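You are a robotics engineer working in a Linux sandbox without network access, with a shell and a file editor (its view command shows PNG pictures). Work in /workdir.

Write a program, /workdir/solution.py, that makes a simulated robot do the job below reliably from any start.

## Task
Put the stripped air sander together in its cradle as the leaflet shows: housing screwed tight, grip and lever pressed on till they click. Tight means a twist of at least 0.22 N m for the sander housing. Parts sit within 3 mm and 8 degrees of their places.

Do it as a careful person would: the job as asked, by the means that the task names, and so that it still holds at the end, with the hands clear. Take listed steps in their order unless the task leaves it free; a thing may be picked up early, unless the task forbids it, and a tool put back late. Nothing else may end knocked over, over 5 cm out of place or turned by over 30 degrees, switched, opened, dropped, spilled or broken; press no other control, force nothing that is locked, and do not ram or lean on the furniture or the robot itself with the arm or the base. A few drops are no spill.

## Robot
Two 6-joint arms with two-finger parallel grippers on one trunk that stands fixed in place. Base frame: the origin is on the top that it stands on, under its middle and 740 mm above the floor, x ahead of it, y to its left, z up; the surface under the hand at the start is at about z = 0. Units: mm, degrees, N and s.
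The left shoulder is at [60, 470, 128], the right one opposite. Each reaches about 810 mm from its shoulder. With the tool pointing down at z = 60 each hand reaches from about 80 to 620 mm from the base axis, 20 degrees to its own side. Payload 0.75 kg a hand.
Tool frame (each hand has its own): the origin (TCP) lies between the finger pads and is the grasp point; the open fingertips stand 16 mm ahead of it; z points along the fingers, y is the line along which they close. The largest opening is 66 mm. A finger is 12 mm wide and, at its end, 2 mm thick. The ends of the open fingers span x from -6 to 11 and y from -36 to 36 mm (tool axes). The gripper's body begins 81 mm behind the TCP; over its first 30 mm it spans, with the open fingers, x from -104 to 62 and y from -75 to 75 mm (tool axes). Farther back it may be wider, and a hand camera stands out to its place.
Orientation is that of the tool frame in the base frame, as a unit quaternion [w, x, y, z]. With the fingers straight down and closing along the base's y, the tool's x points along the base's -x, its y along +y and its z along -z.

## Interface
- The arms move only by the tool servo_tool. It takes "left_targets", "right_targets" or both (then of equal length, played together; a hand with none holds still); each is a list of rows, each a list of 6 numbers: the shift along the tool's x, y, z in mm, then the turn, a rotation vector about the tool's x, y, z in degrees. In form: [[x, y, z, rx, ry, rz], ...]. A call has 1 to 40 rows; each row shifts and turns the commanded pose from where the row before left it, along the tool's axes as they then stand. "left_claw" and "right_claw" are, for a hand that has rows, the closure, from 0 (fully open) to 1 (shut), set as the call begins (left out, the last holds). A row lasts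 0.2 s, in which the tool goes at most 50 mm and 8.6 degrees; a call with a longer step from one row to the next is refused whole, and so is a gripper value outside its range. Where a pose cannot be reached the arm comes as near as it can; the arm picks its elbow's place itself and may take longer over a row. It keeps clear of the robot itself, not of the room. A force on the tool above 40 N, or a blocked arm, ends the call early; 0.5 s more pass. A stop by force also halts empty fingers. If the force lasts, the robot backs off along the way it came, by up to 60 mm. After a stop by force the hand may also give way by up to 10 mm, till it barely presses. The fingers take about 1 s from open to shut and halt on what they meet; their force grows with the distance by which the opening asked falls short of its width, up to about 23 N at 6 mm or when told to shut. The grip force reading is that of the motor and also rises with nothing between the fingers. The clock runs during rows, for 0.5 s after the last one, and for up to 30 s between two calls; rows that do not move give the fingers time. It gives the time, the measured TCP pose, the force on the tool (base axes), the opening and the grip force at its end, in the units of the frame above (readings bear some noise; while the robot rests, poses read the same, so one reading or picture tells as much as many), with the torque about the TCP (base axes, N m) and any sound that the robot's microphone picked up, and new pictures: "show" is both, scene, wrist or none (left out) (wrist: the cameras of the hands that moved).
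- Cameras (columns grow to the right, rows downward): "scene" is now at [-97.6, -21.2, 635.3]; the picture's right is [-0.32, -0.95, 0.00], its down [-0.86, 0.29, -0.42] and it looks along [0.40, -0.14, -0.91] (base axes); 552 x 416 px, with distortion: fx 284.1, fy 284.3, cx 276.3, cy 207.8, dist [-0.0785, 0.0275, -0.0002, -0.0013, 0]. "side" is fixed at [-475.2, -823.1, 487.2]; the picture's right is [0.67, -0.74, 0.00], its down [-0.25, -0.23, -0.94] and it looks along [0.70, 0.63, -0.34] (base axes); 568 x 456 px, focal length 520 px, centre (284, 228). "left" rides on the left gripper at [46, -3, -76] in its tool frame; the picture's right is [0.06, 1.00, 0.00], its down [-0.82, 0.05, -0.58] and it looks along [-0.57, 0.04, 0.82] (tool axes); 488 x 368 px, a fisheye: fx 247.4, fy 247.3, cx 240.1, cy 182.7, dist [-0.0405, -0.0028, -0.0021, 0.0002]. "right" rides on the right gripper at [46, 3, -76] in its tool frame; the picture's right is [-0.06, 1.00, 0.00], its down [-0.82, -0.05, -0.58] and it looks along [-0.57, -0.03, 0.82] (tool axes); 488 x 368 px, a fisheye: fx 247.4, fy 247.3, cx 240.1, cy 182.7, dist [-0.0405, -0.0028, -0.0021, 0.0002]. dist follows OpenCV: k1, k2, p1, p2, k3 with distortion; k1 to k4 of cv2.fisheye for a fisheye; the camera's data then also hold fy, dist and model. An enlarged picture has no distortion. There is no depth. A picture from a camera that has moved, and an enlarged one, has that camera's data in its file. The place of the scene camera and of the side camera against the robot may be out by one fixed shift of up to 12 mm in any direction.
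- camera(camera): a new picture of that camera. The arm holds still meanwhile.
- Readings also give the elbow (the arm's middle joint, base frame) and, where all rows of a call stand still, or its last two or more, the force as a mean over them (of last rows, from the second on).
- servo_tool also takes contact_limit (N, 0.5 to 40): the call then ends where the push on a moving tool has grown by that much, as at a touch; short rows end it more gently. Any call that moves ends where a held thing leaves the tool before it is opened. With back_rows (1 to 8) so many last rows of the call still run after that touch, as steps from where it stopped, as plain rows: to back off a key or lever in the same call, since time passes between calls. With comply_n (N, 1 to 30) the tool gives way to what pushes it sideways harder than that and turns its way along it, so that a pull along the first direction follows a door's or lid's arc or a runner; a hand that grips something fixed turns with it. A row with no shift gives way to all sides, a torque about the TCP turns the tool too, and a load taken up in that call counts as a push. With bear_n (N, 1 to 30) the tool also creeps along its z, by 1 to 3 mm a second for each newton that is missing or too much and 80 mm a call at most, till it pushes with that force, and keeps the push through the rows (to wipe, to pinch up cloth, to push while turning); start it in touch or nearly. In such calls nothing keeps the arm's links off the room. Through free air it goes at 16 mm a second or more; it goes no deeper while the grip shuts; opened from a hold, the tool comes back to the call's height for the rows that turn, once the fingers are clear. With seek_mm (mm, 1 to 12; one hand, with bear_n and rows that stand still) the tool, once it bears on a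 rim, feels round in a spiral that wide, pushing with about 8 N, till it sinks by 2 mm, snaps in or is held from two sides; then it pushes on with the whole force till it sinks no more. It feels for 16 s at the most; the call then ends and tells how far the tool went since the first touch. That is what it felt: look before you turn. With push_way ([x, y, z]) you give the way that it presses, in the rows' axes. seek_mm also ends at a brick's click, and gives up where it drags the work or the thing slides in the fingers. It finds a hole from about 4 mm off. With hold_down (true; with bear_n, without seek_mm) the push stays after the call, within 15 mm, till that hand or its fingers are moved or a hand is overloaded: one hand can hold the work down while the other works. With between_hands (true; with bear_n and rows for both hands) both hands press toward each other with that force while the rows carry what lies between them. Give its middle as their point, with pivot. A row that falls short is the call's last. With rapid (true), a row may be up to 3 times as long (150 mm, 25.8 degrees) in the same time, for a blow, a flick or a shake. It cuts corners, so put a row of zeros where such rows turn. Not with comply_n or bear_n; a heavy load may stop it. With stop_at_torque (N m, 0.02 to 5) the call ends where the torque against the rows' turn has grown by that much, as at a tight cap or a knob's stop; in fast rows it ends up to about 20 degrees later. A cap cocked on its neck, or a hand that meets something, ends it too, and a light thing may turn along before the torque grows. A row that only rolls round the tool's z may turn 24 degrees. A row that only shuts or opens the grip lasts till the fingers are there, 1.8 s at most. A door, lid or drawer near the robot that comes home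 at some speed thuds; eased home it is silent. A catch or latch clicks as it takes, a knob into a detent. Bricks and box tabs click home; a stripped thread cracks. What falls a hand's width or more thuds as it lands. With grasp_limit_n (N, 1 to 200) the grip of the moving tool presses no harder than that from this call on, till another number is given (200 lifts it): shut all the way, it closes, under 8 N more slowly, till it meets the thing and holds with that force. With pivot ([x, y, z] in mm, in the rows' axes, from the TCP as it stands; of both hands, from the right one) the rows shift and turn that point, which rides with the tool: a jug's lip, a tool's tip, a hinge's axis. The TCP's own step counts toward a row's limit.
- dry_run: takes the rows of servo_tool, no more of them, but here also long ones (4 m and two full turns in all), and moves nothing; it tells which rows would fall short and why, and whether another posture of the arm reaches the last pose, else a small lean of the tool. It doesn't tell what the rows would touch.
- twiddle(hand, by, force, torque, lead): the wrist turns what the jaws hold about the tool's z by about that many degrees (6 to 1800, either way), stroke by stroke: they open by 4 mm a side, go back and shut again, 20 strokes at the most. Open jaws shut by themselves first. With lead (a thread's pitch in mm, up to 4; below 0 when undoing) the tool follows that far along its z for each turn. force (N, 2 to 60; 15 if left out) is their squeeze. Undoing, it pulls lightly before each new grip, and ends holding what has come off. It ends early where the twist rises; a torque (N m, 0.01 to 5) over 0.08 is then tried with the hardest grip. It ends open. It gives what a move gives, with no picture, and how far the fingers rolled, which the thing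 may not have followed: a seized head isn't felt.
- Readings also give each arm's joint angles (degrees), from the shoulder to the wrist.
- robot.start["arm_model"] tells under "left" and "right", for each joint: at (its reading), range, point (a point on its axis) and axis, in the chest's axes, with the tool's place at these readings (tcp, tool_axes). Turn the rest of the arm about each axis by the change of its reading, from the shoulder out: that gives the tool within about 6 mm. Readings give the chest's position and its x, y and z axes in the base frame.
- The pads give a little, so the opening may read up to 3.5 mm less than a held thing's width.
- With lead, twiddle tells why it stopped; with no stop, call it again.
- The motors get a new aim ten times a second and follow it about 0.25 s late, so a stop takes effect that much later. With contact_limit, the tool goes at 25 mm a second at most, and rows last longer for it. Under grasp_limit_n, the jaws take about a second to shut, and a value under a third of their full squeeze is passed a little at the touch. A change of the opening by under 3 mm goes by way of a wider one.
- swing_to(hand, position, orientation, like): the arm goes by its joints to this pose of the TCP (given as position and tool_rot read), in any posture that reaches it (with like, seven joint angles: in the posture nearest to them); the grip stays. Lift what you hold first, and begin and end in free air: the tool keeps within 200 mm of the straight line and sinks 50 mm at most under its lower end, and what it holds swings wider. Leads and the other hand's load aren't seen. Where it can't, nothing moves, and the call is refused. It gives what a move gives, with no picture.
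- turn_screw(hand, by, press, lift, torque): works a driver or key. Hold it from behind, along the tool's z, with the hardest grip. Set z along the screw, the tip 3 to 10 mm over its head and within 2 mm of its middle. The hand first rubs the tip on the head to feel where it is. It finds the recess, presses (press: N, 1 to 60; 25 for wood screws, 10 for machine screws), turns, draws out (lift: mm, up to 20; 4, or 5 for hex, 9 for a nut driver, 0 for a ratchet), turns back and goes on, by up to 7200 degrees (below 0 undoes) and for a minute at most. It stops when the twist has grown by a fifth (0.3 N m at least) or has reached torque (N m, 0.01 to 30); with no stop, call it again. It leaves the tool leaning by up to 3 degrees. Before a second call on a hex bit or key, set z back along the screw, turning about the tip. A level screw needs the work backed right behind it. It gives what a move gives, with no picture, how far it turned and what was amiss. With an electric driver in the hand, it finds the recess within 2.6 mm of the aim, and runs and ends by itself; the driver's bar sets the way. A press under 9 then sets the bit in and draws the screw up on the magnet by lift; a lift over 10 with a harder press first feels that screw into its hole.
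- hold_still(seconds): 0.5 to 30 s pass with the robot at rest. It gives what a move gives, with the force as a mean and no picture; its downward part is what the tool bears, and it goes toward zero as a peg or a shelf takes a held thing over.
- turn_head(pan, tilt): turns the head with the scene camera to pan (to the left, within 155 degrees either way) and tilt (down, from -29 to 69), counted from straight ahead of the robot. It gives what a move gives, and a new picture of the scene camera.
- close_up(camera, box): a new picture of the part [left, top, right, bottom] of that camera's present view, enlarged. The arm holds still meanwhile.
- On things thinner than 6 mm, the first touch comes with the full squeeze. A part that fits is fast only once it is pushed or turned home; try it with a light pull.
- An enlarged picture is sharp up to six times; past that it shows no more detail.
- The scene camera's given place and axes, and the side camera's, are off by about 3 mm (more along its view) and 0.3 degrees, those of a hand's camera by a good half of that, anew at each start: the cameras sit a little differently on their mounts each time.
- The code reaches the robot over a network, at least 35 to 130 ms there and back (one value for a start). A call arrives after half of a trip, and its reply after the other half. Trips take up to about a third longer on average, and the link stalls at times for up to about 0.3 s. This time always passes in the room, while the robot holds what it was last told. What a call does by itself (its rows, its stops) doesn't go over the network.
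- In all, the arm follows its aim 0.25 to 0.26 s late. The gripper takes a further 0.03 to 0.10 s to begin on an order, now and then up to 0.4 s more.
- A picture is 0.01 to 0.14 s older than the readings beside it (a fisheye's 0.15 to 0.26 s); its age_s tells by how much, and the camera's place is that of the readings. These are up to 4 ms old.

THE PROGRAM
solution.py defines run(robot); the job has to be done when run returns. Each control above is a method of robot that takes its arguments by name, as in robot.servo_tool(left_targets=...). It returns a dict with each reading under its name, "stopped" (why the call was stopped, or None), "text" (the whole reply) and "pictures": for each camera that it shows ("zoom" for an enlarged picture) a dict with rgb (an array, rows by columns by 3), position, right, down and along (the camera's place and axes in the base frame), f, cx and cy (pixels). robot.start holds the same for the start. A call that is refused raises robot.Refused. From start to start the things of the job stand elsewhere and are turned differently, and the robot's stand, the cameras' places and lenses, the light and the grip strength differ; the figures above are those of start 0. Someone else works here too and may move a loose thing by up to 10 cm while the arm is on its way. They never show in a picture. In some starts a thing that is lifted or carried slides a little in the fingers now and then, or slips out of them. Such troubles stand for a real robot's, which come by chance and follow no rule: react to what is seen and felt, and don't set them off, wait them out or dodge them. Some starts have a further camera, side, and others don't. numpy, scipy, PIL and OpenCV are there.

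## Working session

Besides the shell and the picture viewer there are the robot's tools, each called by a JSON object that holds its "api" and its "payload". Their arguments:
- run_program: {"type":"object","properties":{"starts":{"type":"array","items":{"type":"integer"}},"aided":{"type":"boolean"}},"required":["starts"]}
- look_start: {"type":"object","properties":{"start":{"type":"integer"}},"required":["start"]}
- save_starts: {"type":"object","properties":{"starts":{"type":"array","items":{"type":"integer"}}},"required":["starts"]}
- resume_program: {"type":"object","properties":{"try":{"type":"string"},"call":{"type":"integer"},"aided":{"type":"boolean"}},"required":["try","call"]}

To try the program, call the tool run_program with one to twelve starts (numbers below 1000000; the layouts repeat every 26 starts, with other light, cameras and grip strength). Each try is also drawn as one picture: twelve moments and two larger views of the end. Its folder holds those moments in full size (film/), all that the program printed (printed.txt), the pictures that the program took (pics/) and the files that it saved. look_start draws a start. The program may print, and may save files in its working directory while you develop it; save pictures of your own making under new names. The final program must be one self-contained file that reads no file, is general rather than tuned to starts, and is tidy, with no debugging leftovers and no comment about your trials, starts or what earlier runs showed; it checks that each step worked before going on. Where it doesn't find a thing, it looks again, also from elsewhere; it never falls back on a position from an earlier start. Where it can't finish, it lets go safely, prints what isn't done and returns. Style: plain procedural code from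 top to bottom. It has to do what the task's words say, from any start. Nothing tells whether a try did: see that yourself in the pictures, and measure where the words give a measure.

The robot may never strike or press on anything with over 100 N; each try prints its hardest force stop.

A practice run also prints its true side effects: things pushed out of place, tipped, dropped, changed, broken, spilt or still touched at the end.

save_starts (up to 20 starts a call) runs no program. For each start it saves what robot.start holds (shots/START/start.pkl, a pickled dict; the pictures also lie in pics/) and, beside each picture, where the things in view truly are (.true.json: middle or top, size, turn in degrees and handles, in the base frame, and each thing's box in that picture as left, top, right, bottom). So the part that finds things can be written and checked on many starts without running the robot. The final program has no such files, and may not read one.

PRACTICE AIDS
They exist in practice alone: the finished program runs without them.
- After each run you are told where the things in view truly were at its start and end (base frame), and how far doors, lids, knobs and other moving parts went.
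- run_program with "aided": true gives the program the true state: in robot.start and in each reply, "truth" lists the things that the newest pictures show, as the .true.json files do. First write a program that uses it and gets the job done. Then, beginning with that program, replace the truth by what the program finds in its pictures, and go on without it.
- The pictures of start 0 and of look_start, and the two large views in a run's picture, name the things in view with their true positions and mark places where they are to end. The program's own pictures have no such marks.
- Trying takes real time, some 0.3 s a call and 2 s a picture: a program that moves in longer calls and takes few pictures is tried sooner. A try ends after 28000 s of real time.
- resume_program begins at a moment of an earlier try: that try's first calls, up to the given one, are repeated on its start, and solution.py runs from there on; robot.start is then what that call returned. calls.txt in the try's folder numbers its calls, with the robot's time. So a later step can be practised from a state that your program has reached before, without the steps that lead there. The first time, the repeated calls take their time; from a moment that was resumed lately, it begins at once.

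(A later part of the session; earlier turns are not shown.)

{"api": "run_program", "payload": {"starts": [0,5,22,18], "aided": true}}

```text
start 0: the program ran to its end; ended at 707 s after 431 calls; force stops 0; side effects: none; picture: runs/055_start0/film.png
truly, at the start (base frame, mm): ball bearing middle [185.0, 88.0, 22.0], turned -105.0 degrees; ball bearing middle [205.0, 165.0, 22.0], turned -105.0 degrees; bronze end plate middle [226.0, 242.0, 23.0], turned -75.0 degrees; motor cylinder middle [283.0, 145.0, 29.0], turned -80.0 degrees; slotted rotor middle [262.0, 67.0, 29.0], turned -95.0 degrees; bronze end plate middle [303.0, 222.0, 23.0], turned -145.0 degrees; rotor vane middle [94.0, -171.0, 21.0], turned -122.0 degrees; sander housing middle [336.0, -309.0, 32.0], turned -68.0 degrees; palm grip middle [340.0, -458.0, 24.0], turned -84.0 degrees; paddle lever middle [272.0, -464.0, 36.0], turned -84.0 degrees; lever rest middle [310.0, -461.0, 28.0], turned -84.0 degrees; leaflet middle [550.0, -410.0, 133.0], turned -100.0 degrees; sander foot middle [220.0, -87.0, 47.0], turned -90.0 degrees; vane holder middle [60.0, -225.0, 9.0], turned -122.0 degrees
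truly, at the end (base frame, mm): ball bearing middle [185.0, 87.0, 22.0], turned -105.0 degrees; ball bearing middle [205.0, 165.0, 22.0], turned -105.0 degrees; bronze end plate middle [226.0, 242.0, 23.0], turned -75.0 degrees; motor cylinder middle [283.0, 144.0, 29.0], turned -80.0 degrees; slotted rotor middle [260.0, 66.0, 29.0], turned 122.0 degrees; bronze end plate middle [303.0, 222.0, 23.0], turned -145.0 degrees; rotor vane middle [94.0, -171.0, 21.0], turned -122.0 degrees; rotor vane middle [77.0, -198.0, 21.0], turned -122.0 degrees; rotor vane middle [60.0, -225.0, 21.0], turned -122.0 degrees; sander housing middle [218.0, -129.0, 72.0], turned -93.0 degrees; palm grip middle [340.0, -458.0, 24.0], turned -84.0 degrees; paddle lever middle [272.0, -464.0, 36.0], turned -84.0 degrees; lever rest middle [310.0, -461.0, 28.0], turned -84.0 degrees; leaflet middle [550.0, -410.0, 133.0], turned -100.0 degrees; motor parts board middle [244.0, 154.0, 9.0], turned -105.0 degrees
                                                                                                                                                                                                                                                                                                                                                                                                                                                                                                                                                                                                                                                                                                                                                                                                                                                                                                                                                                                                                                                                                                                                                                                                                                                                                                                                                                                                                                                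                                                                                                                                                                                                                                                                                                                                                                                                                                                                                                                                                                                                                                                                                                                                                                                                                                                                                     
real 933 | laid ([258, 201, 28], 128, 90) | found [220.97 124.7   17.95] ([231, 123, 23], 115, 180) | end ([260, 66, 29], 122, 180) | laid ([363, -130, 24], -176, 90) | housing ([219, -128, 77], -92, 0) | tightening the housing ([218, -129, 72], -93, 0)

start 5: the program ran to its end; ended at 717 s after 439 calls; force stops 0; side effects: none; picture: runs/055_start5/film.png
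truly, at the start (base frame, mm): ball bearing middle [236.0, 114.0, 22.0], turned -110.0 degrees; ball bearing middle [264.0, 189.0, 22.0], turned -110.0 degrees; bronze end plate middle [292.0, 264.0, 23.0], turned -80.0 degrees; motor cylinder middle [339.0, 161.0, 29.0], turned -85.0 degrees; slotted rotor middle [311.0, 86.0, 29.0], turned -100.0 degrees; bronze end plate middle [367.0, 236.0, 23.0], turned -150.0 degrees; rotor vane middle [271.0, -219.0, 21.0], turned -110.0 degrees; rotor vane middle [260.0, -249.0, 21.0], turned -110.0 degrees; rotor vane middle [249.0, -279.0, 21.0], turned -110.0 degrees; rotor vane middle [239.0, -309.0, 21.0], turned -110.0 degrees; rotor vane middle [228.0, -339.0, 21.0], turned -110.0 degrees; sander housing middle [361.0, -199.0, 32.0], turned -75.0 degrees; palm grip middle [296.0, -464.0, 24.0], turned -94.0 degrees; paddle lever middle [228.0, -459.0, 36.0], turned -94.0 degrees; vane holder middle [249.0, -279.0, 9.0], turned -110.0 degrees; leaflet middle [528.0, -495.0, 133.0], turned -89.0 degrees
truly, at the end (base frame, mm): ball bearing middle [236.0, 114.0, 22.0], turned -110.0 degrees; ball bearing middle [264.0, 189.0, 22.0], turned -110.0 degrees; bronze end plate middle [292.0, 264.0, 23.0], turned -80.0 degrees; motor cylinder middle [339.0, 161.0, 29.0], turned -85.0 degrees; slotted rotor middle [310.0, 84.0, 29.0], turned -100.0 degrees; bronze end plate middle [367.0, 236.0, 23.0], turned -150.0 degrees; rotor vane middle [271.0, -219.0, 21.0], turned -110.0 degrees; rotor vane middle [260.0, -249.0, 21.0], turned -110.0 degrees; rotor vane middle [249.0, -279.0, 21.0], turned -110.0 degrees; rotor vane middle [239.0, -309.0, 21.0], turned -110.0 degrees; rotor vane middle [228.0, -339.0, 21.0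], turned -110.0 degrees; sander housing middle [218.0, -129.0, 72.0], turned -93.0 degrees; palm grip middle [296.0, -464.0, 24.0], turned -94.0 degrees; paddle lever middle [228.0, -459.0, 36.0], turned -94.0 degrees; lever rest middle [266.0, -462.0, 28.0], turned -94.0 degrees; leaflet middle [528.0, -495.0, 133.0], turned -89.0 degrees
                                                                                                                                                                                                                                                                                                                                                                                                                                                                                                                                                                                                                                                                                                                                                                                                                                                                                                                                                                                                                                                                                                                                                                                                                                                                                                                                                                                                                                                                                                                                                                                                                                                                                                                                                                                                                                                                                                                                                                                                                                                                                                                                         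                                                                                                                                                                                          
real 937 | laid ([439, 129, 16], -54, 90) | found [276.39 143.72  17.96] ([285, 145, 23], -165, 180) | end ([310, 84, 29], -100, 180) | laid ([362, -141, 24], -134, 90) | housing ([219, -129, 77], -92, 0) | tightening the housing ([218, -129, 72], -93, 0)

start 22: the program ran to its end; ended at 620 s after 419 calls; force stops 0; side effects: none; picture: runs/055_start22/film.png
truly, at the start (base frame, mm): ball bearing middle [148.0, 124.0, 22.0], turned -114.0 degrees; ball bearing middle [180.0, 197.0, 22.0], turned -114.0 degrees; bronze end plate middle [213.0, 271.0, 23.0], turned -84.0 degrees; motor cylinder middle [254.0, 165.0, 29.0], turned -89.0 degrees; slotted rotor middle [221.0, 92.0, 29.0], turned -104.0 degrees; bronze end plate middle [286.0, 238.0, 23.0], turned -154.0 degrees; sander housing middle [307.0, -292.0, 32.0], turned -71.0 degrees; palm grip middle [386.0, -497.0, 24.0], turned -77.0 degrees; paddle lever middle [319.0, -511.0, 36.0], turned -77.0 degrees; sander foot middle [270.0, -88.0, 47.0], turned -90.0 degrees; leaflet middle [615.0, -480.0, 133.0], turned -92.0 degrees; lever rest middle [356.0, -504.0, 28.0], turned -77.0 degrees; motor parts board middle [217.0, 181.0, 9.0], turned -114.0 degrees; vane holder middle [76.0, -167.0, 9.0], turned -79.0 degrees
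truly, at the end (base frame, mm): ball bearing middle [148.0, 124.0, 22.0], turned -114.0 degrees; ball bearing middle [181.0, 197.0, 22.0], turned -114.0 degrees; bronze end plate middle [213.0, 270.0, 23.0], turned -84.0 degrees; motor cylinder middle [254.0, 165.0, 29.0], turned -89.0 degrees; slotted rotor middle [223.0, 92.0, 29.0], turned -176.0 degrees; bronze end plate middle [286.0, 238.0, 23.0], turned -154.0 degrees; rotor vane middle [70.0, -135.0, 21.0], turned -79.0 degrees; rotor vane middle [76.0, -167.0, 21.0], turned -79.0 degrees; rotor vane middle [83.0, -198.0, 21.0], turned -79.0 degrees; rotor vane middle [89.0, -230.0, 21.0], turned -79.0 degrees; sander housing middle [269.0, -129.0, 72.0], turned -91.0 degrees; palm grip middle [386.0, -497.0, 24.0], turned -77.0 degrees; paddle lever middle [319.0, -511.0, 36.0], turned -77.0 degrees; lever rest middle [356.0, -504.0, 28.0], turned -77.0 degrees; motor parts board middle [217.0, 181.0, 9.0], turned -114.0 degrees; leaflet middle [615.0, -480.0, 133.0], turned -92.0 degrees
                                                                                                                                                                                                                                                                                                                                                                                                                                                                                                                                                                                                                                                                                                                                                                                                                                                                                                                                                                                                                                                                                                                                                                                                                                                                                                                                                                                    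                                                                                                                                                                                                                                                                                                                                                                                                                                                                                                                                                                                                                                                                                                                                                                                                                                                                                                                                                
real 827 | laid ([232, 226, 28], 178, 90) | found [201.5  156.93  17.95] ([197, 152, 23], -175, 180) | end ([223, 92, 29], -176, 180) | laid ([304, -316, 24], -72, 90) | housing ([269, -128, 77], -92, 0) | tightening the housing ([269, -129, 72], -91, 0)

start 18: the program ran to its end; ended at 496 s after 308 calls; force stops 0; side effects: none; picture: runs/055_start18/film.png
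truly, at the start (base frame, mm): ball bearing middle [320.0, 139.0, 22.0], turned -64.0 degrees; ball bearing middle [285.0, 210.0, 22.0], turned -64.0 degrees; bronze end plate middle [250.0, 282.0, 23.0], turned -34.0 degrees; motor cylinder middle [356.0, 246.0, 29.0], turned -39.0 degrees; slotted rotor middle [392.0, 174.0, 29.0], turned -54.0 degrees; bronze end plate middle [321.0, 317.0, 23.0], turned -104.0 degrees; rotor vane middle [178.0, -172.0, 21.0], turned -98.0 degrees; rotor vane middle [174.0, -204.0, 21.0], turned -98.0 degrees; rotor vane middle [170.0, -235.0, 21.0], turned -98.0 degrees; rotor vane middle [165.0, -267.0, 21.0], turned -98.0 degrees; rotor vane middle [161.0, -299.0, 21.0], turned -98.0 degrees; sander housing middle [286.0, -203.0, 32.0], turned -99.0 degrees; palm grip middle [392.0, -419.0, 24.0], turned -79.0 degrees; paddle lever middle [325.0, -431.0, 36.0], turned -79.0 degrees; sander foot middle [270.0, -38.0, 47.0], turned -90.0 degrees; motor parts board middle [321.0, 228.0, 9.0], turned -64.0 degrees
truly, at the end (base frame, mm): ball bearing middle [320.0, 139.0, 22.0], turned -64.0 degrees; ball bearing middle [285.0, 210.0, 22.0], turned -64.0 degrees; bronze end plate middle [250.0, 282.0, 23.0], turned -34.0 degrees; motor cylinder middle [356.0, 246.0, 29.0], turned -39.0 degrees; slotted rotor middle [392.0, 174.0, 29.0], turned -54.0 degrees; bronze end plate middle [321.0, 317.0, 23.0], turned -104.0 degrees; rotor vane middle [178.0, -172.0, 21.0], turned -98.0 degrees; rotor vane middle [174.0, -204.0, 21.0], turned -98.0 degrees; rotor vane middle [170.0, -235.0, 21.0], turned -98.0 degrees; rotor vane middle [165.0, -267.0, 21.0], turned -98.0 degrees; rotor vane middle [161.0, -299.0, 21.0], turned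 -98.0 degrees; sander housing middle [268.0, -78.0, 72.0], turned -92.0 degrees; palm grip middle [392.0, -419.0, 24.0], turned -79.0 degrees; paddle lever middle [325.0, -431.0, 36.0], turned -79.0 degrees; lever rest middle [362.0, -425.0, 28.0], turned -79.0 degrees; motor parts board middle [321.0, 228.0, 9.0], turned -64.0 degrees
                                                                                                                                                                                                                                                                                                                                                                                                                                                                                                                                                                                                                                                                                                                                                                                                                                                                                                                                                                                                                                                                                                                                                                                                                                                                                                                                                                                                                                                                                                                                                                                                                                                                                                                                                                                                                                                                                                                                                                                                                                                                                                                                             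                                                                                                                                                                                                                                                                                                                       
real 634 | laid ([305, -181, 24], 21, 90) | housing ([270, -79, 77], -91, 0) | tightening the housing ([268, -78, 72], -92, 0)
```

```bash
cd /workdir && python3 build.py final && cp solution.py final_C.py && wc solution.py && python3 -m pyflakes solution.py 2>&1 | head; python3 -c "import ast;ast.parse(open('solution.py').read())"; cat build.py
```

```text
1674 lines
 1673 10367 77525 solution.py
python3.13: No module named pyflakes
"""python3 build.py [job.py ...] [final] [state.pkl] [only=1,2,3]"""
import sys,glob,base64,zlib,pickle
args=sys.argv[1:]; final='final' in args; extra=[a for a in args if a.endswith('.py')]
s='\n\n\n'.join(open(f).read().strip('\n') for f in sorted(glob.glob('src/[a-h]_*.py'))+extra)+'\n'
if not final:
    st=[a for a in args if a.endswith('.pkl')]; only=[a[5:] for a in args if a.startswith('only=')]
    s+='\nRESUME='+(repr(base64.b64encode(zlib.compress(open(st[0],'rb').read()))) if st else 'None')+'\nONLY='+(f'[{only[0]}]' if only else 'None')+'\n'+open('src/x_dev.py').read()
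    if 'drops' in args: s+=open('src/y_drop.py').read()
    if st: print('resume at call',pickle.load(open(st[0],'rb'))[1])
open('solution.py','w').write(s); compile(s,'solution.py','exec'); print(len(s.split('\n')),'lines')
```

{"api": "run_program", "payload": {"starts": [192,193,194,195,196,197,198,199,200,201,202,203]}}

```text
start 192: the program ran to its end; ended at 969 s after 668 calls; force stops 0; side effects: none; picture: runs/056_start192/film.png
truly, at the start (base frame, mm): ball bearing middle [185.0, 159.0, 22.0], turned -108.0 degrees; ball bearing middle [209.0, 235.0, 22.0], turned -108.0 degrees; bronze end plate middle [234.0, 311.0, 23.0], turned -78.0 degrees; motor cylinder middle [285.0, 210.0, 29.0], turned -83.0 degrees; slotted rotor middle [261.0, 134.0, 29.0], turned -98.0 degrees; bronze end plate middle [310.0, 286.0, 23.0], turned -148.0 degrees; rotor vane middle [166.0, -128.0, 21.0], turned -91.0 degrees; rotor vane middle [166.0, -160.0, 21.0], turned -91.0 degrees; rotor vane middle [165.0, -192.0, 21.0], turned -91.0 degrees; rotor vane middle [165.0, -224.0, 21.0], turned -91.0 degrees; rotor vane middle [164.0, -256.0, 21.0], turned -91.0 degrees; sander housing middle [375.0, -270.0, 32.0], turned -81.0 degrees; palm grip middle [385.0, -433.0, 24.0], turned -80.0 degrees; paddle lever middle [318.0, -444.0, 36.0], turned -80.0 degrees; sander foot middle [270.0, -38.0, 47.0], turned -90.0 degrees; motor parts board middle [247.0, 222.0, 9.0], turned -108.0 degrees
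truly, at the end (base frame, mm): ball bearing middle [269.0, -51.0, 48.0], turned -110.0 degrees; ball bearing middle [269.0, -51.0, 88.0], turned -119.0 degrees; bronze end plate middle [269.0, -50.0, 53.0], turned -91.0 degrees; motor cylinder middle [269.0, -51.0, 68.0], turned -91.0 degrees; slotted rotor middle [269.0, -51.0, 68.0], turned -91.0 degrees; bronze end plate middle [269.0, -51.0, 84.0], turned -91.0 degrees; sander housing middle [268.0, -79.0, 72.0], turned -93.0 degrees; palm grip middle [269.0, -51.0, 108.0], turned -57.0 degrees; paddle lever middle [268.0, -71.0, 100.0], turned -93.0 degrees; lever rest middle [354.0, -439.0, 28.0], turned -80.0 degrees; leaflet middle [558.0, -441.0, 133.0], turned -85.0 degrees; motor parts board middle [247.0, 222.0, 9.0], turned -108.0 degrees; vane holder middle [165.0, -195.0, 9.0], turned -91.0 degrees
The sander is assembled.

start 193: the program ran to its end; ended at 970 s after 692 calls; force stops 0; side effects: none; picture: runs/056_start193/film.png
truly, at the start (base frame, mm): ball bearing middle [270.0, 85.0, 22.0], turned -98.0 degrees; ball bearing middle [281.0, 164.0, 22.0], turned -98.0 degrees; bronze end plate middle [292.0, 243.0, 23.0], turned -68.0 degrees; motor cylinder middle [360.0, 153.0, 29.0], turned -73.0 degrees; slotted rotor middle [350.0, 74.0, 29.0], turned -88.0 degrees; bronze end plate middle [371.0, 233.0, 23.0], turned -138.0 degrees; rotor vane middle [174.0, -250.0, 21.0], turned -127.0 degrees; rotor vane middle [155.0, -276.0, 21.0], turned -127.0 degrees; rotor vane middle [135.0, -302.0, 21.0], turned -127.0 degrees; rotor vane middle [116.0, -327.0, 21.0], turned -127.0 degrees; rotor vane middle [97.0, -353.0, 21.0], turned -127.0 degrees; sander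 housing middle [360.0, -258.0, 32.0], turned -101.0 degrees; palm grip middle [396.0, -480.0, 24.0], turned -88.0 degrees; paddle lever middle [329.0, -482.0, 36.0], turned -88.0 degrees; vane holder middle [135.0, -302.0, 9.0], turned -127.0 degrees; motor parts board middle [321.0, 159.0, 9.0], turned -98.0 degrees
truly, at the end (base frame, mm): ball bearing middle [269.0, -101.0, 88.0], turned -106.0 degrees; ball bearing middle [269.0, -101.0, 48.0], turned -115.0 degrees; bronze end plate middle [269.0, -101.0, 53.0], turned -91.0 degrees; motor cylinder middle [269.0, -101.0, 68.0], turned -89.0 degrees; slotted rotor middle [270.0, -101.0, 68.0], turned -92.0 degrees; bronze end plate middle [269.0, -101.0, 84.0], turned -91.0 degrees; rotor vane middle [262.0, -111.0, 68.0], turned -125.0 degrees; rotor vane middle [276.0, -110.0, 68.0], turned 127.0 degrees; rotor vane middle [259.0, -97.0, 68.0], turned -20.0 degrees; rotor vane middle [281.0, -98.0, 68.0], turned -163.0 degrees; rotor vane middle [270.0, -89.0, 68.0], turned -92.0 degrees; sander housing middle [268.0, -129.0, 72.0], turned -93.0 degrees; palm grip middle [269.0, -101.0, 108.0], turned -60.0 degrees; paddle lever middle [268.0, -121.0, 100.0], turned -93.0 degrees; lever rest middle [364.0, -482.0, 28.0], turned -89.0 degrees; leaflet middle [583.0, -387.0, 133.0], turned -85.0 degrees
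The sander is assembled.

start 194: the program ran to its end; ended at 983 s after 699 calls; force stops 0; side effects: none; picture: runs/056_start194/film.png
truly, at the start (base frame, mm): ball bearing middle [167.0, 113.0, 22.0], turned -84.0 degrees; ball bearing middle [159.0, 192.0, 22.0], turned -84.0 degrees; bronze end plate middle [150.0, 272.0, 23.0], turned -54.0 degrees; motor cylinder middle [238.0, 201.0, 29.0], turned -59.0 degrees; slotted rotor middle [247.0, 121.0, 29.0], turned -74.0 degrees; bronze end plate middle [230.0, 280.0, 23.0], turned -124.0 degrees; rotor vane middle [119.0, -78.0, 21.0], turned -112.0 degrees; rotor vane middle [107.0, -108.0, 21.0], turned -112.0 degrees; rotor vane middle [95.0, -138.0, 21.0], turned -112.0 degrees; rotor vane middle [83.0, -167.0, 21.0], turned -112.0 degrees; rotor vane middle [71.0, -197.0, 21.0], turned -112.0 degrees; sander housing middle [325.0, -218.0, 32.0], turned -62.0 degrees; palm grip middle [316.0, -430.0, 24.0], turned -90.0 degrees; paddle lever middle [248.0, -429.0, 36.0], turned -90.0 degrees; sander foot middle [270.0, -37.0, 47.0], turned -90.0 degrees; motor parts board middle [198.0, 196.0, 9.0], turned -84.0 degrees
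truly, at the end (base frame, mm): ball bearing middle [269.0, -51.0, 88.0], turned -77.0 degrees; ball bearing middle [269.0, -51.0, 48.0], turned -80.0 degrees; bronze end plate middle [269.0, -51.0, 53.0], turned -90.0 degrees; motor cylinder middle [268.0, -51.0, 68.0], turned -87.0 degrees; slotted rotor middle [270.0, -51.0, 68.0], turned -94.0 degrees; bronze end plate middle [269.0, -51.0, 84.0], turned -89.0 degrees; rotor vane middle [258.0, -47.0, 68.0], turned -21.0 degrees; rotor vane middle [281.0, -48.0, 68.0], turned -167.0 degrees; rotor vane middle [270.0, -39.0, 68.0], turned -93.0 degrees; sander housing middle [271.0, -79.0, 72.0], turned -86.0 degrees; palm grip middle [270.0, -51.0, 108.0], turned 2.0 degrees; paddle lever middle [271.0, -71.0, 100.0], turned -86.0 degrees; lever rest middle [282.0, -431.0, 28.0], turned -92.0 degrees; leaflet middle [608.0, -449.0, 133.0], turned -73.0 degrees; motor parts board middle [198.0, 196.0, 9.0], turned -84.0 degrees
The sander is assembled.

start 195: the program ran to its end; ended at 976 s after 686 calls; force stops 0; side effects: none; picture: runs/056_start195/film.png
truly, at the start (base frame, mm): ball bearing middle [235.0, 111.0, 22.0], turned -92.0 degrees; ball bearing middle [238.0, 191.0, 22.0], turned -92.0 degrees; bronze end plate middle [241.0, 270.0, 23.0], turned -62.0 degrees; motor cylinder middle [317.0, 188.0, 29.0], turned -67.0 degrees; slotted rotor middle [315.0, 108.0, 29.0], turned -82.0 degrees; bronze end plate middle [320.0, 268.0, 23.0], turned -132.0 degrees; rotor vane middle [107.0, -186.0, 21.0], turned -51.0 degrees; rotor vane middle [127.0, -211.0, 21.0], turned -51.0 degrees; rotor vane middle [147.0, -235.0, 21.0], turned -51.0 degrees; rotor vane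 middle [167.0, -260.0, 21.0], turned -51.0 degrees; rotor vane middle [187.0, -285.0, 21.0], turned -51.0 degrees; sander housing middle [321.0, -292.0, 32.0], turned -75.0 degrees; palm grip middle [337.0, -449.0, 24.0], turned -89.0 degrees; paddle lever middle [269.0, -449.0, 36.0], turned -89.0 degrees; lever rest middle [307.0, -449.0, 28.0], turned -89.0 degrees; leaflet middle [587.0, -410.0, 133.0], turned -70.0 degrees
truly, at the end (base frame, mm): ball bearing middle [269.0, -50.0, 88.0], turned -97.0 degrees; ball bearing middle [269.0, -51.0, 48.0], turned -105.0 degrees; bronze end plate middle [269.0, -51.0, 53.0], turned -92.0 degrees; motor cylinder middle [269.0, -50.0, 68.0], turned -90.0 degrees; slotted rotor middle [269.0, -51.0, 68.0], turned -93.0 degrees; bronze end plate middle [269.0, -50.0, 84.0], turned -90.0 degrees; sander housing middle [268.0, -79.0, 72.0], turned -92.0 degrees; palm grip middle [269.0, -51.0, 108.0], turned -54.0 degrees; paddle lever middle [269.0, -71.0, 100.0], turned -92.0 degrees; lever rest middle [306.0, -450.0, 28.0], turned -90.0 degrees; leaflet middle [587.0, -410.0, 133.0], turned -70.0 degrees; motor parts board middle [277.0, 189.0, 9.0], turned -92.0 degrees; vane holder middle [145.0, -240.0, 9.0], turned -51.0 degrees
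housing: the housing is no longer where it was
The sander is assembled.

start 196: the program ran to its end; ended at 945 s after 662 calls; force stops 0; side effects: none; picture: runs/056_start196/film.png
truly, at the start (base frame, mm): ball bearing middle [145.0, 109.0, 22.0], turned -75.0 degrees; ball bearing middle [125.0, 186.0, 22.0], turned -75.0 degrees; bronze end plate middle [105.0, 263.0, 23.0], turned -45.0 degrees; motor cylinder middle [203.0, 206.0, 29.0], turned -50.0 degrees; slotted rotor middle [223.0, 129.0, 29.0], turned -65.0 degrees; bronze end plate middle [182.0, 284.0, 23.0], turned -115.0 degrees; rotor vane middle [261.0, -182.0, 21.0], turned -102.0 degrees; rotor vane middle [254.0, -213.0, 21.0], turned -102.0 degrees; rotor vane middle [247.0, -245.0, 21.0], turned -102.0 degrees; rotor vane middle [240.0, -276.0, 21.0], turned -102.0 degrees; rotor vane middle [233.0, -307.0, 21.0], turned -102.0 degrees; sander housing middle [366.0, -247.0, 32.0], turned -47.0 degrees; palm grip middle [285.0, -469.0, 24.0], turned -120.0 degrees; paddle lever middle [227.0, -433.0, 36.0], turned -120.0 degrees; sander foot middle [270.0, -38.0, 47.0], turned -90.0 degrees; motor parts board middle [164.0, 196.0, 9.0], turned -75.0 degrees
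truly, at the end (base frame, mm): ball bearing middle [269.0, -50.0, 88.0], turned -65.0 degrees; ball bearing middle [269.0, -51.0, 48.0], turned -67.0 degrees; bronze end plate middle [269.0, -51.0, 53.0], turned -91.0 degrees; motor cylinder middle [269.0, -51.0, 68.0], turned -88.0 degrees; slotted rotor middle [269.0, -51.0, 68.0], turned -89.0 degrees; bronze end plate middle [269.0, -50.0, 84.0], turned -89.0 degrees; rotor vane middle [263.0, -61.0, 68.0], turned -125.0 degrees; sander housing middle [269.0, -79.0, 72.0], turned -91.0 degrees; palm grip middle [269.0, -51.0, 108.0], turned 4.0 degrees; paddle lever middle [269.0, -71.0, 100.0], turned -90.0 degrees; lever rest middle [291.0, -454.0, 28.0], turned -121.0 degrees; leaflet middle [576.0, -432.0, 133.0], turned -84.0 degrees; vane holder middle [245.0, -247.0, 9.0], turned -103.0 degrees; motor parts board middle [164.0, 196.0, 9.0], turned -75.0 degrees
The sander is assembled.

start 197: the program ran to its end; ended at 153 s after 106 calls; force stops 0; side effects: none; picture: runs/056_start197/film.png
truly, at the start (base frame, mm): ball bearing middle [162.0, 158.0, 22.0], turned -122.0 degrees; ball bearing middle [205.0, 226.0, 22.0], turned -122.0 degrees; bronze end plate middle [248.0, 293.0, 23.0], turned -92.0 degrees; motor cylinder middle [273.0, 183.0, 29.0], turned -97.0 degrees; slotted rotor middle [230.0, 115.0, 29.0], turned -112.0 degrees; bronze end plate middle [315.0, 251.0, 23.0], turned -162.0 degrees; rotor vane middle [95.0, -79.0, 21.0], turned -68.0 degrees; rotor vane middle [107.0, -109.0, 21.0], turned -68.0 degrees; rotor vane middle [118.0, -139.0, 21.0], turned -68.0 degrees; rotor vane middle [130.0, -168.0, 21.0], turned -68.0 degrees; rotor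 vane middle [142.0, -198.0, 21.0], turned -68.0 degrees; sander housing middle [388.0, -230.0, 32.0], turned -80.0 degrees; palm grip middle [385.0, -421.0, 24.0], turned -101.0 degrees; paddle lever middle [319.0, -406.0, 36.0], turned -101.0 degrees; sander foot middle [270.0, -37.0, 47.0], turned -90.0 degrees; motor parts board middle [239.0, 204.0, 9.0], turned -122.0 degrees
truly, at the end (base frame, mm): ball bearing middle [162.0, 158.0, 22.0], turned -122.0 degrees; ball bearing middle [205.0, 226.0, 22.0], turned -122.0 degrees; bronze end plate middle [248.0, 293.0, 23.0], turned -92.0 degrees; motor cylinder middle [273.0, 183.0, 29.0], turned -97.0 degrees; slotted rotor middle [230.0, 115.0, 29.0], turned -112.0 degrees; bronze end plate middle [315.0, 251.0, 23.0], turned -162.0 degrees; rotor vane middle [95.0, -79.0, 21.0], turned -68.0 degrees; rotor vane middle [107.0, -109.0, 21.0], turned -68.0 degrees; rotor vane middle [118.0, -139.0, 21.0], turned -68.0 degrees; rotor vane middle [130.0, -168.0, 21.0], turned -68.0 degrees; rotor vane middle [142.0, -198.0, 21.0], turned -68.0 degrees; sander housing middle [388.0, -230.0, 32.0], turned -80.0 degrees; palm grip middle [385.0, -421.0, 24.0], turned -101.0 degrees; paddle lever middle [319.0, -406.0, 36.0], turned -101.0 degrees; lever rest middle [356.0, -415.0, 28.0], turned -101.0 degrees; motor parts board middle [239.0, 204.0, 9.0], turned -122.0 degrees
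lower bearing: the bearing is no longer where it was
lower bearing: the bearing is no longer where it was
lower bearing: the bearing is no longer where it was
lower bearing: the bearing is no longer where it was
lower bearing: the bearing is no longer where it was
lower bearing: the bearing is no longer where it was
Not done: lower bearing, lower plate, cylinder, rotor, vane holder, vane 1, vane 2, vane 3, vane 4, vane 5, upper plate, upper bearing, housing, tightening the housing, securing the lever, grip, lever rest, lever

start 198: the program ran to its end; ended at 990 s after 674 calls; force stops 0; side effects: none; picture: runs/056_start198/film.png
truly, at the start (base frame, mm): ball bearing middle [201.0, 152.0, 22.0], turned -92.0 degrees; ball bearing middle [203.0, 232.0, 22.0], turned -92.0 degrees; bronze end plate middle [205.0, 312.0, 23.0], turned -62.0 degrees; motor cylinder middle [283.0, 230.0, 29.0], turned -67.0 degrees; slotted rotor middle [281.0, 150.0, 29.0], turned -82.0 degrees; bronze end plate middle [285.0, 310.0, 23.0], turned -132.0 degrees; rotor vane middle [154.0, -213.0, 21.0], turned -123.0 degrees; rotor vane middle [137.0, -240.0, 21.0], turned -123.0 degrees; rotor vane middle [119.0, -267.0, 21.0], turned -123.0 degrees; sander housing middle [289.0, -261.0, 32.0], turned -92.0 degrees; palm grip middle [297.0, -473.0, 24.0], turned -97.0 degrees; paddle lever middle [230.0, -464.0, 36.0], turned -97.0 degrees; leaflet middle [499.0, -407.0, 133.0], turned -93.0 degrees; lever rest middle [267.0, -470.0, 28.0], turned -97.0 degrees; motor parts board middle [243.0, 231.0, 9.0], turned -92.0 degrees; vane holder middle [119.0, -267.0, 9.0], turned -123.0 degrees
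truly, at the end (base frame, mm): ball bearing middle [269.0, -51.0, 88.0], turned -94.0 degrees; ball bearing middle [269.0, -51.0, 48.0], turned -103.0 degrees; bronze end plate middle [269.0, -51.0, 53.0], turned -91.0 degrees; motor cylinder middle [269.0, -51.0, 68.0], turned -91.0 degrees; slotted rotor middle [269.0, -51.0, 68.0], turned -89.0 degrees; bronze end plate middle [269.0, -51.0, 84.0], turned -91.0 degrees; sander housing middle [267.0, -79.0, 72.0], turned -94.0 degrees; palm grip middle [269.0, -51.0, 108.0], turned 4.0 degrees; paddle lever middle [268.0, -71.0, 100.0], turned -94.0 degrees; lever rest middle [285.0, -475.0, 28.0], turned -98.0 degrees; leaflet middle [499.0, -407.0, 133.0], turned -93.0 degrees; motor parts board middle [243.0, 231.0, 9.0], turned -92.0 degrees; vane holder middle [122.0, -272.0, 9.0], turned -123.0 degrees
The sander is assembled.

start 199: the program ran to its end; ended at 902 s after 652 calls; force stops 0; side effects: none; picture: runs/056_start199/film.png
truly, at the start (base frame, mm): ball bearing middle [159.0, 80.0, 22.0], turned -99.0 degrees; ball bearing middle [172.0, 159.0, 22.0], turned -99.0 degrees; bronze end plate middle [185.0, 237.0, 23.0], turned -69.0 degrees; motor cylinder middle [251.0, 145.0, 29.0], turned -74.0 degrees; slotted rotor middle [238.0, 66.0, 29.0], turned -89.0 degrees; bronze end plate middle [264.0, 224.0, 23.0], turned -139.0 degrees; rotor vane middle [186.0, -215.0, 21.0], turned -118.0 degrees; rotor vane middle [171.0, -244.0, 21.0], turned -118.0 degrees; rotor vane middle [155.0, -272.0, 21.0], turned -118.0 degrees; rotor vane middle [140.0, -300.0, 21.0], turned -118.0 degrees; rotor vane middle [125.0, -328.0, 21.0], turned -118.0 degrees; sander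 housing middle [322.0, -289.0, 32.0], turned -95.0 degrees; palm grip middle [330.0, -479.0, 24.0], turned -61.0 degrees; paddle lever middle [270.0, -511.0, 36.0], turned -61.0 degrees; lever rest middle [304.0, -493.0, 28.0], turned -61.0 degrees; leaflet middle [548.0, -427.0, 133.0], turned -88.0 degrees
truly, at the end (base frame, mm): ball bearing middle [269.0, -101.0, 88.0], turned -95.0 degrees; ball bearing middle [269.0, -101.0, 48.0], turned -99.0 degrees; bronze end plate middle [269.0, -101.0, 53.0], turned -91.0 degrees; motor cylinder middle [269.0, -101.0, 68.0], turned -90.0 degrees; slotted rotor middle [270.0, -101.0, 68.0], turned -91.0 degrees; bronze end plate middle [270.0, -101.0, 84.0], turned -92.0 degrees; rotor vane middle [270.0, -88.0, 68.0], turned -89.0 degrees; sander housing middle [268.0, -129.0, 72.0], turned -93.0 degrees; palm grip middle [269.0, -101.0, 108.0], turned -59.0 degrees; paddle lever middle [268.0, -121.0, 100.0], turned -93.0 degrees; lever rest middle [302.0, -494.0, 28.0], turned -61.0 degrees; leaflet middle [548.0, -427.0, 133.0], turned -88.0 degrees; vane holder middle [154.0, -276.0, 9.0], turned -119.0 degrees; motor parts board middle [211.0, 152.0, 9.0], turned -99.0 degrees
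The sander is assembled.

start 200: the program ran to its end; ended at 953 s after 697 calls; force stops 0; side effects: none; picture: runs/056_start200/film.png
truly, at the start (base frame, mm): ball bearing middle [320.0, 139.0, 22.0], turned -64.0 degrees; ball bearing middle [285.0, 210.0, 22.0], turned -64.0 degrees; bronze end plate middle [250.0, 282.0, 23.0], turned -34.0 degrees; motor cylinder middle [356.0, 246.0, 29.0], turned -39.0 degrees; slotted rotor middle [392.0, 174.0, 29.0], turned -54.0 degrees; bronze end plate middle [321.0, 317.0, 23.0], turned -104.0 degrees; rotor vane middle [178.0, -172.0, 21.0], turned -98.0 degrees; rotor vane middle [174.0, -204.0, 21.0], turned -98.0 degrees; rotor vane middle [170.0, -235.0, 21.0], turned -98.0 degrees; rotor vane middle [165.0, -267.0, 21.0], turned -98.0 degrees; rotor vane middle [161.0, -299.0, 21.0], turned -98.0 degrees; sander housing middle [286.0, -203.0, 32.0], turned -99.0 degrees; palm grip middle [392.0, -419.0, 24.0], turned -79.0 degrees; paddle lever middle [325.0, -431.0, 36.0], turned -79.0 degrees; sander foot middle [270.0, -38.0, 47.0], turned -90.0 degrees; lever rest middle [362.0, -425.0, 28.0], turned -79.0 degrees
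truly, at the end (base frame, mm): ball bearing middle [269.0, -51.0, 48.0], turned -79.0 degrees; ball bearing middle [269.0, -51.0, 88.0], turned -84.0 degrees; bronze end plate middle [269.0, -51.0, 53.0], turned -91.0 degrees; motor cylinder middle [269.0, -51.0, 68.0], turned -91.0 degrees; slotted rotor middle [269.0, -51.0, 68.0], turned -95.0 degrees; bronze end plate middle [269.0, -51.0, 84.0], turned -91.0 degrees; rotor vane middle [262.0, -60.0, 68.0], turned -129.0 degrees; rotor vane middle [276.0, -61.0, 68.0], turned 123.0 degrees; rotor vane middle [258.0, -46.0, 68.0], turned -21.0 degrees; rotor vane middle [281.0, -48.0, 68.0], turned -166.0 degrees; rotor vane middle [270.0, -40.0, 68.0], turned -93.0 degrees; sander housing middle [270.0, -79.0, 72.0], turned -88.0 degrees; palm grip middle [269.0, -51.0, 108.0], turned -55.0 degrees; paddle lever middle [270.0, -71.0, 100.0], turned -87.0 degrees; lever rest middle [361.0, -425.0, 28.0], turned -79.0 degrees; motor parts board middle [320.0, 228.0, 9.0], turned -64.0 degrees
The sander is assembled.

start 201: the program ran to its end; ended at 1126 s after 777 calls; force stops 0; side effects: none; picture: runs/056_start201/film.png
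truly, at the start (base frame, mm): ball bearing middle [202.0, 89.0, 22.0], turned -112.0 degrees; ball bearing middle [231.0, 163.0, 22.0], turned -112.0 degrees; bronze end plate middle [261.0, 237.0, 23.0], turned -82.0 degrees; motor cylinder middle [305.0, 133.0, 29.0], turned -87.0 degrees; slotted rotor middle [276.0, 59.0, 29.0], turned -102.0 degrees; bronze end plate middle [335.0, 208.0, 23.0], turned -152.0 degrees; rotor vane middle [79.0, -274.0, 21.0], turned -91.0 degrees; sander housing middle [342.0, -317.0, 32.0], turned -65.0 degrees; palm grip middle [254.0, -496.0, 24.0], turned -79.0 degrees; paddle lever middle [201.0, -502.0, 24.0], turned -86.0 degrees; sander foot middle [270.0, -87.0, 47.0], turned -90.0 degrees; leaflet middle [602.0, -420.0, 133.0], turned -90.0 degrees; motor parts board middle [268.0, 148.0, 9.0], turned -112.0 degrees; lever rest middle [224.0, -502.0, 28.0], turned -78.0 degrees; vane holder middle [80.0, -210.0, 9.0], turned -91.0 degrees
truly, at the end (base frame, mm): ball bearing middle [269.0, -100.0, 88.0], turned -115.0 degrees; ball bearing middle [269.0, -101.0, 48.0], turned -119.0 degrees; bronze end plate middle [269.0, -101.0, 53.0], turned -91.0 degrees; motor cylinder middle [268.0, -101.0, 68.0], turned -87.0 degrees; slotted rotor middle [269.0, -101.0, 68.0], turned -94.0 degrees; bronze end plate middle [269.0, -100.0, 84.0], turned -91.0 degrees; rotor vane middle [270.0, -89.0, 68.0], turned -96.0 degrees; sander housing middle [270.0, -129.0, 72.0], turned -89.0 degrees; palm grip middle [269.0, -101.0, 108.0], turned -60.0 degrees; paddle lever middle [269.0, -121.0, 100.0], turned -89.0 degrees; lever rest middle [223.0, -502.0, 28.0], turned -78.0 degrees; leaflet middle [602.0, -420.0, 133.0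], turned -90.0 degrees; motor parts board middle [268.0, 148.0, 9.0], turned -112.0 degrees; vane holder middle [83.0, -213.0, 9.0], turned -91.0 degrees
cylinder: the cylinder has slipped out of the fingers
upper bearing: the bearing does not sit right
The sander is assembled.

start 202: the program ran to its end; ended at 933 s after 673 calls; force stops 0; side effects: none; picture: runs/056_start202/film.png
truly, at the start (base frame, mm): ball bearing middle [252.0, 119.0, 22.0], turned -58.0 degrees; ball bearing middle [209.0, 187.0, 22.0], turned -58.0 degrees; bronze end plate middle [167.0, 255.0, 23.0], turned -28.0 degrees; motor cylinder middle [277.0, 230.0, 29.0], turned -33.0 degrees; slotted rotor middle [320.0, 162.0, 29.0], turned -48.0 degrees; bronze end plate middle [235.0, 297.0, 23.0], turned -98.0 degrees; rotor vane middle [220.0, -183.0, 21.0], turned -96.0 degrees; rotor vane middle [217.0, -215.0, 21.0], turned -96.0 degrees; rotor vane middle [213.0, -247.0, 21.0], turned -96.0 degrees; rotor vane middle [210.0, -279.0, 21.0], turned -96.0 degrees; rotor vane middle [207.0, -311.0, 21.0], turned -96.0 degrees; sander housing middle [350.0, -264.0, 32.0], turned -91.0 degrees; palm grip middle [376.0, -459.0, 24.0], turned -118.0 degrees; paddle lever middle [316.0, -427.0, 36.0], turned -118.0 degrees; sander foot middle [270.0, -38.0, 47.0], turned -90.0 degrees; lever rest middle [349.0, -445.0, 28.0], turned -118.0 degrees
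truly, at the end (base frame, mm): ball bearing middle [270.0, -51.0, 88.0], turned -64.0 degrees; ball bearing middle [269.0, -51.0, 48.0], turned -64.0 degrees; bronze end plate middle [269.0, -51.0, 53.0], turned -91.0 degrees; motor cylinder middle [268.0, -51.0, 68.0], turned -87.0 degrees; slotted rotor middle [269.0, -51.0, 68.0], turned -94.0 degrees; bronze end plate middle [269.0, -51.0, 84.0], turned -90.0 degrees; sander housing middle [268.0, -79.0, 72.0], turned -92.0 degrees; palm grip middle [269.0, -51.0, 108.0], turned 3.0 degrees; paddle lever middle [269.0, -71.0, 100.0], turned -92.0 degrees; lever rest middle [348.0, -446.0, 28.0], turned -118.0 degrees; motor parts board middle [243.0, 208.0, 9.0], turned -58.0 degrees; vane holder middle [213.0, -251.0, 9.0], turned -97.0 degrees; leaflet middle [613.0, -429.0, 133.0], turned -101.0 degrees
The sander is assembled.

start 203: the program ran to its end; ended at 976 s after 685 calls; force stops 0; side effects: none; picture: runs/056_start203/film.png
truly, at the start (base frame, mm): ball bearing middle [255.0, 123.0, 22.0], turned -92.0 degrees; ball bearing middle [258.0, 203.0, 22.0], turned -92.0 degrees; bronze end plate middle [260.0, 283.0, 23.0], turned -62.0 degrees; motor cylinder middle [338.0, 200.0, 29.0], turned -67.0 degrees; slotted rotor middle [335.0, 120.0, 29.0], turned -82.0 degrees; bronze end plate middle [340.0, 280.0, 23.0], turned -132.0 degrees; rotor vane middle [152.0, -197.0, 21.0], turned -57.0 degrees; rotor vane middle [169.0, -224.0, 21.0], turned -57.0 degrees; rotor vane middle [186.0, -251.0, 21.0], turned -57.0 degrees; rotor vane middle [203.0, -278.0, 21.0], turned -57.0 degrees; rotor vane middle [220.0, -305.0, 21.0], turned -57.0 degrees; sander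 housing middle [327.0, -225.0, 32.0], turned -114.0 degrees; palm grip middle [391.0, -393.0, 24.0], turned -92.0 degrees; paddle lever middle [323.0, -390.0, 36.0], turned -92.0 degrees; sander foot middle [270.0, -38.0, 47.0], turned -90.0 degrees; lever rest middle [361.0, -392.0, 28.0], turned -92.0 degrees
truly, at the end (base frame, mm): ball bearing middle [269.0, -51.0, 88.0], turned -100.0 degrees; ball bearing middle [269.0, -51.0, 48.0], turned -109.0 degrees; bronze end plate middle [269.0, -50.0, 53.0], turned -91.0 degrees; motor cylinder middle [269.0, -51.0, 68.0], turned -91.0 degrees; slotted rotor middle [270.0, -51.0, 68.0], turned -95.0 degrees; bronze end plate middle [269.0, -51.0, 84.0], turned -89.0 degrees; sander housing middle [269.0, -79.0, 72.0], turned -91.0 degrees; palm grip middle [269.0, -51.0, 108.0], turned 4.0 degrees; paddle lever middle [269.0, -71.0, 100.0], turned -91.0 degrees; lever rest middle [360.0, -393.0, 28.0], turned -92.0 degrees; motor parts board middle [298.0, 202.0, 9.0], turned -92.0 degrees; leaflet middle [586.0, -411.0, 133.0], turned -96.0 degrees; vane holder middle [185.0, -253.0, 9.0], turned -56.0 degrees
The sander is assembled.
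```

```bash
cd /workdir && cp -r src src_ctx13 && ls runs/056_start197 runs/056_start197/pics | head -120; cat runs/056_start197/calls.txt | head -60; grep -n "no longer where" solution.py
```

```text
runs/056_start197:
calls.txt
film
film.png
pics
printed.txt
solution.py

runs/056_start197/pics:
000_left.json
000_left.png
000_right.json
000_right.png
000_scene.json
000_scene.png
000_side.json
000_side.png
003_scene.json
003_scene.png
004_zoom.json
004_zoom.png
005_zoom.json
005_zoom.png
006_zoom.json
006_zoom.png
007_zoom.json
007_zoom.png
010_right.json
010_right.png
011_zoom.json
011_zoom.png
012_right.json
012_right.png
013_zoom.json
013_zoom.png
016_right.json
016_right.png
017_zoom.json
017_zoom.png
019_right.json
019_right.png
020_zoom.json
020_zoom.png
023_right.json
023_right.png
024_zoom.json
024_zoom.png
027_right.json
027_right.png
028_zoom.json
028_zoom.png
034_left.json
034_left.png
035_zoom.json
035_zoom.png
037_left.json
037_left.png
038_zoom.json
038_zoom.png
040_left.json
040_left.png
041_zoom.json
041_zoom.png
044_left.json
044_left.png
045_zoom.json
045_zoom.png
047_left.json
047_left.png
048_zoom.json
048_zoom.png
051_left.json
051_left.png
052_zoom.json
052_zoom.png
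054_left.json
054_left.png
055_zoom.json
055_zoom.png
064_left.json
064_left.png
065_zoom.json
065_zoom.png
068_left.json
068_left.png
069_zoom.json
069_zoom.png
078_left.json
078_left.png
079_zoom.json
079_zoom.png
081_left.json
081_left.png
082_zoom.json
082_zoom.png
091_left.json
091_left.png
092_zoom.json
092_zoom.png
095_left.json
095_left.png
096_zoom.json
096_zoom.png
105_left.json
105_left.png
106_zoom.json
106_zoom.png
108_left.json
108_left.png
109_zoom.json
109_zoom.png
118_left.json
118_left.png
119_zoom.json
119_zoom.png
121_left.json
121_left.png
122_zoom.json
122_zoom.png
1 2.0 s swing_to
2 3.6 s swing_to
3 4.8 s turn_head
4 7.4 s close_up
5 8.8 s close_up
6 9.4 s close_up
7 10.2 s close_up
8 12.3 s servo_tool
9 12.4 s camera
10 12.5 s close_up
11 12.7 s camera
12 12.8 s close_up
13 16.3 s servo_tool
14 16.4 s camera
15 16.5 s close_up
16 21.1 s servo_tool
17 21.3 s camera
18 21.4 s close_up
19 26.2 s servo_tool
20 26.3 s camera
21 26.4 s close_up
22 31.2 s servo_tool
23 31.3 s camera
24 31.4 s close_up
25 36.3 s servo_tool
26 37.1 s swing_to
27 41.9 s servo_tool
28 42.1 s camera
29 42.2 s close_up
30 42.3 s camera
31 42.5 s close_up
32 45.9 s servo_tool
33 46.0 s camera
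34 46.1 s close_up
35 48.6 s servo_tool
36 48.7 s camera
37 48.8 s close_up
38 52.5 s servo_tool
39 52.6 s camera
40 52.8 s close_up
41 54.5 s servo_tool
42 54.6 s camera
43 54.7 s close_up
44 57.2 s servo_tool
45 57.4 s camera
46 57.5 s close_up
47 58.9 s servo_tool
48 60.3 s servo_tool
49 64.3 s servo_tool
50 68.0 s servo_tool
51 68.8 s swing_to
52 71.6 s servo_tool
53 71.8 s camera
54 71.9 s close_up
55 74.3 s servo_tool
56 74.5 s camera
57 74.6 s close_up
58 76.0 s servo_tool
59 77.4 s servo_tool
60 81.4 s servo_tool
1122:        raise Mishap(f'the {kind} is no longer where it was')
```

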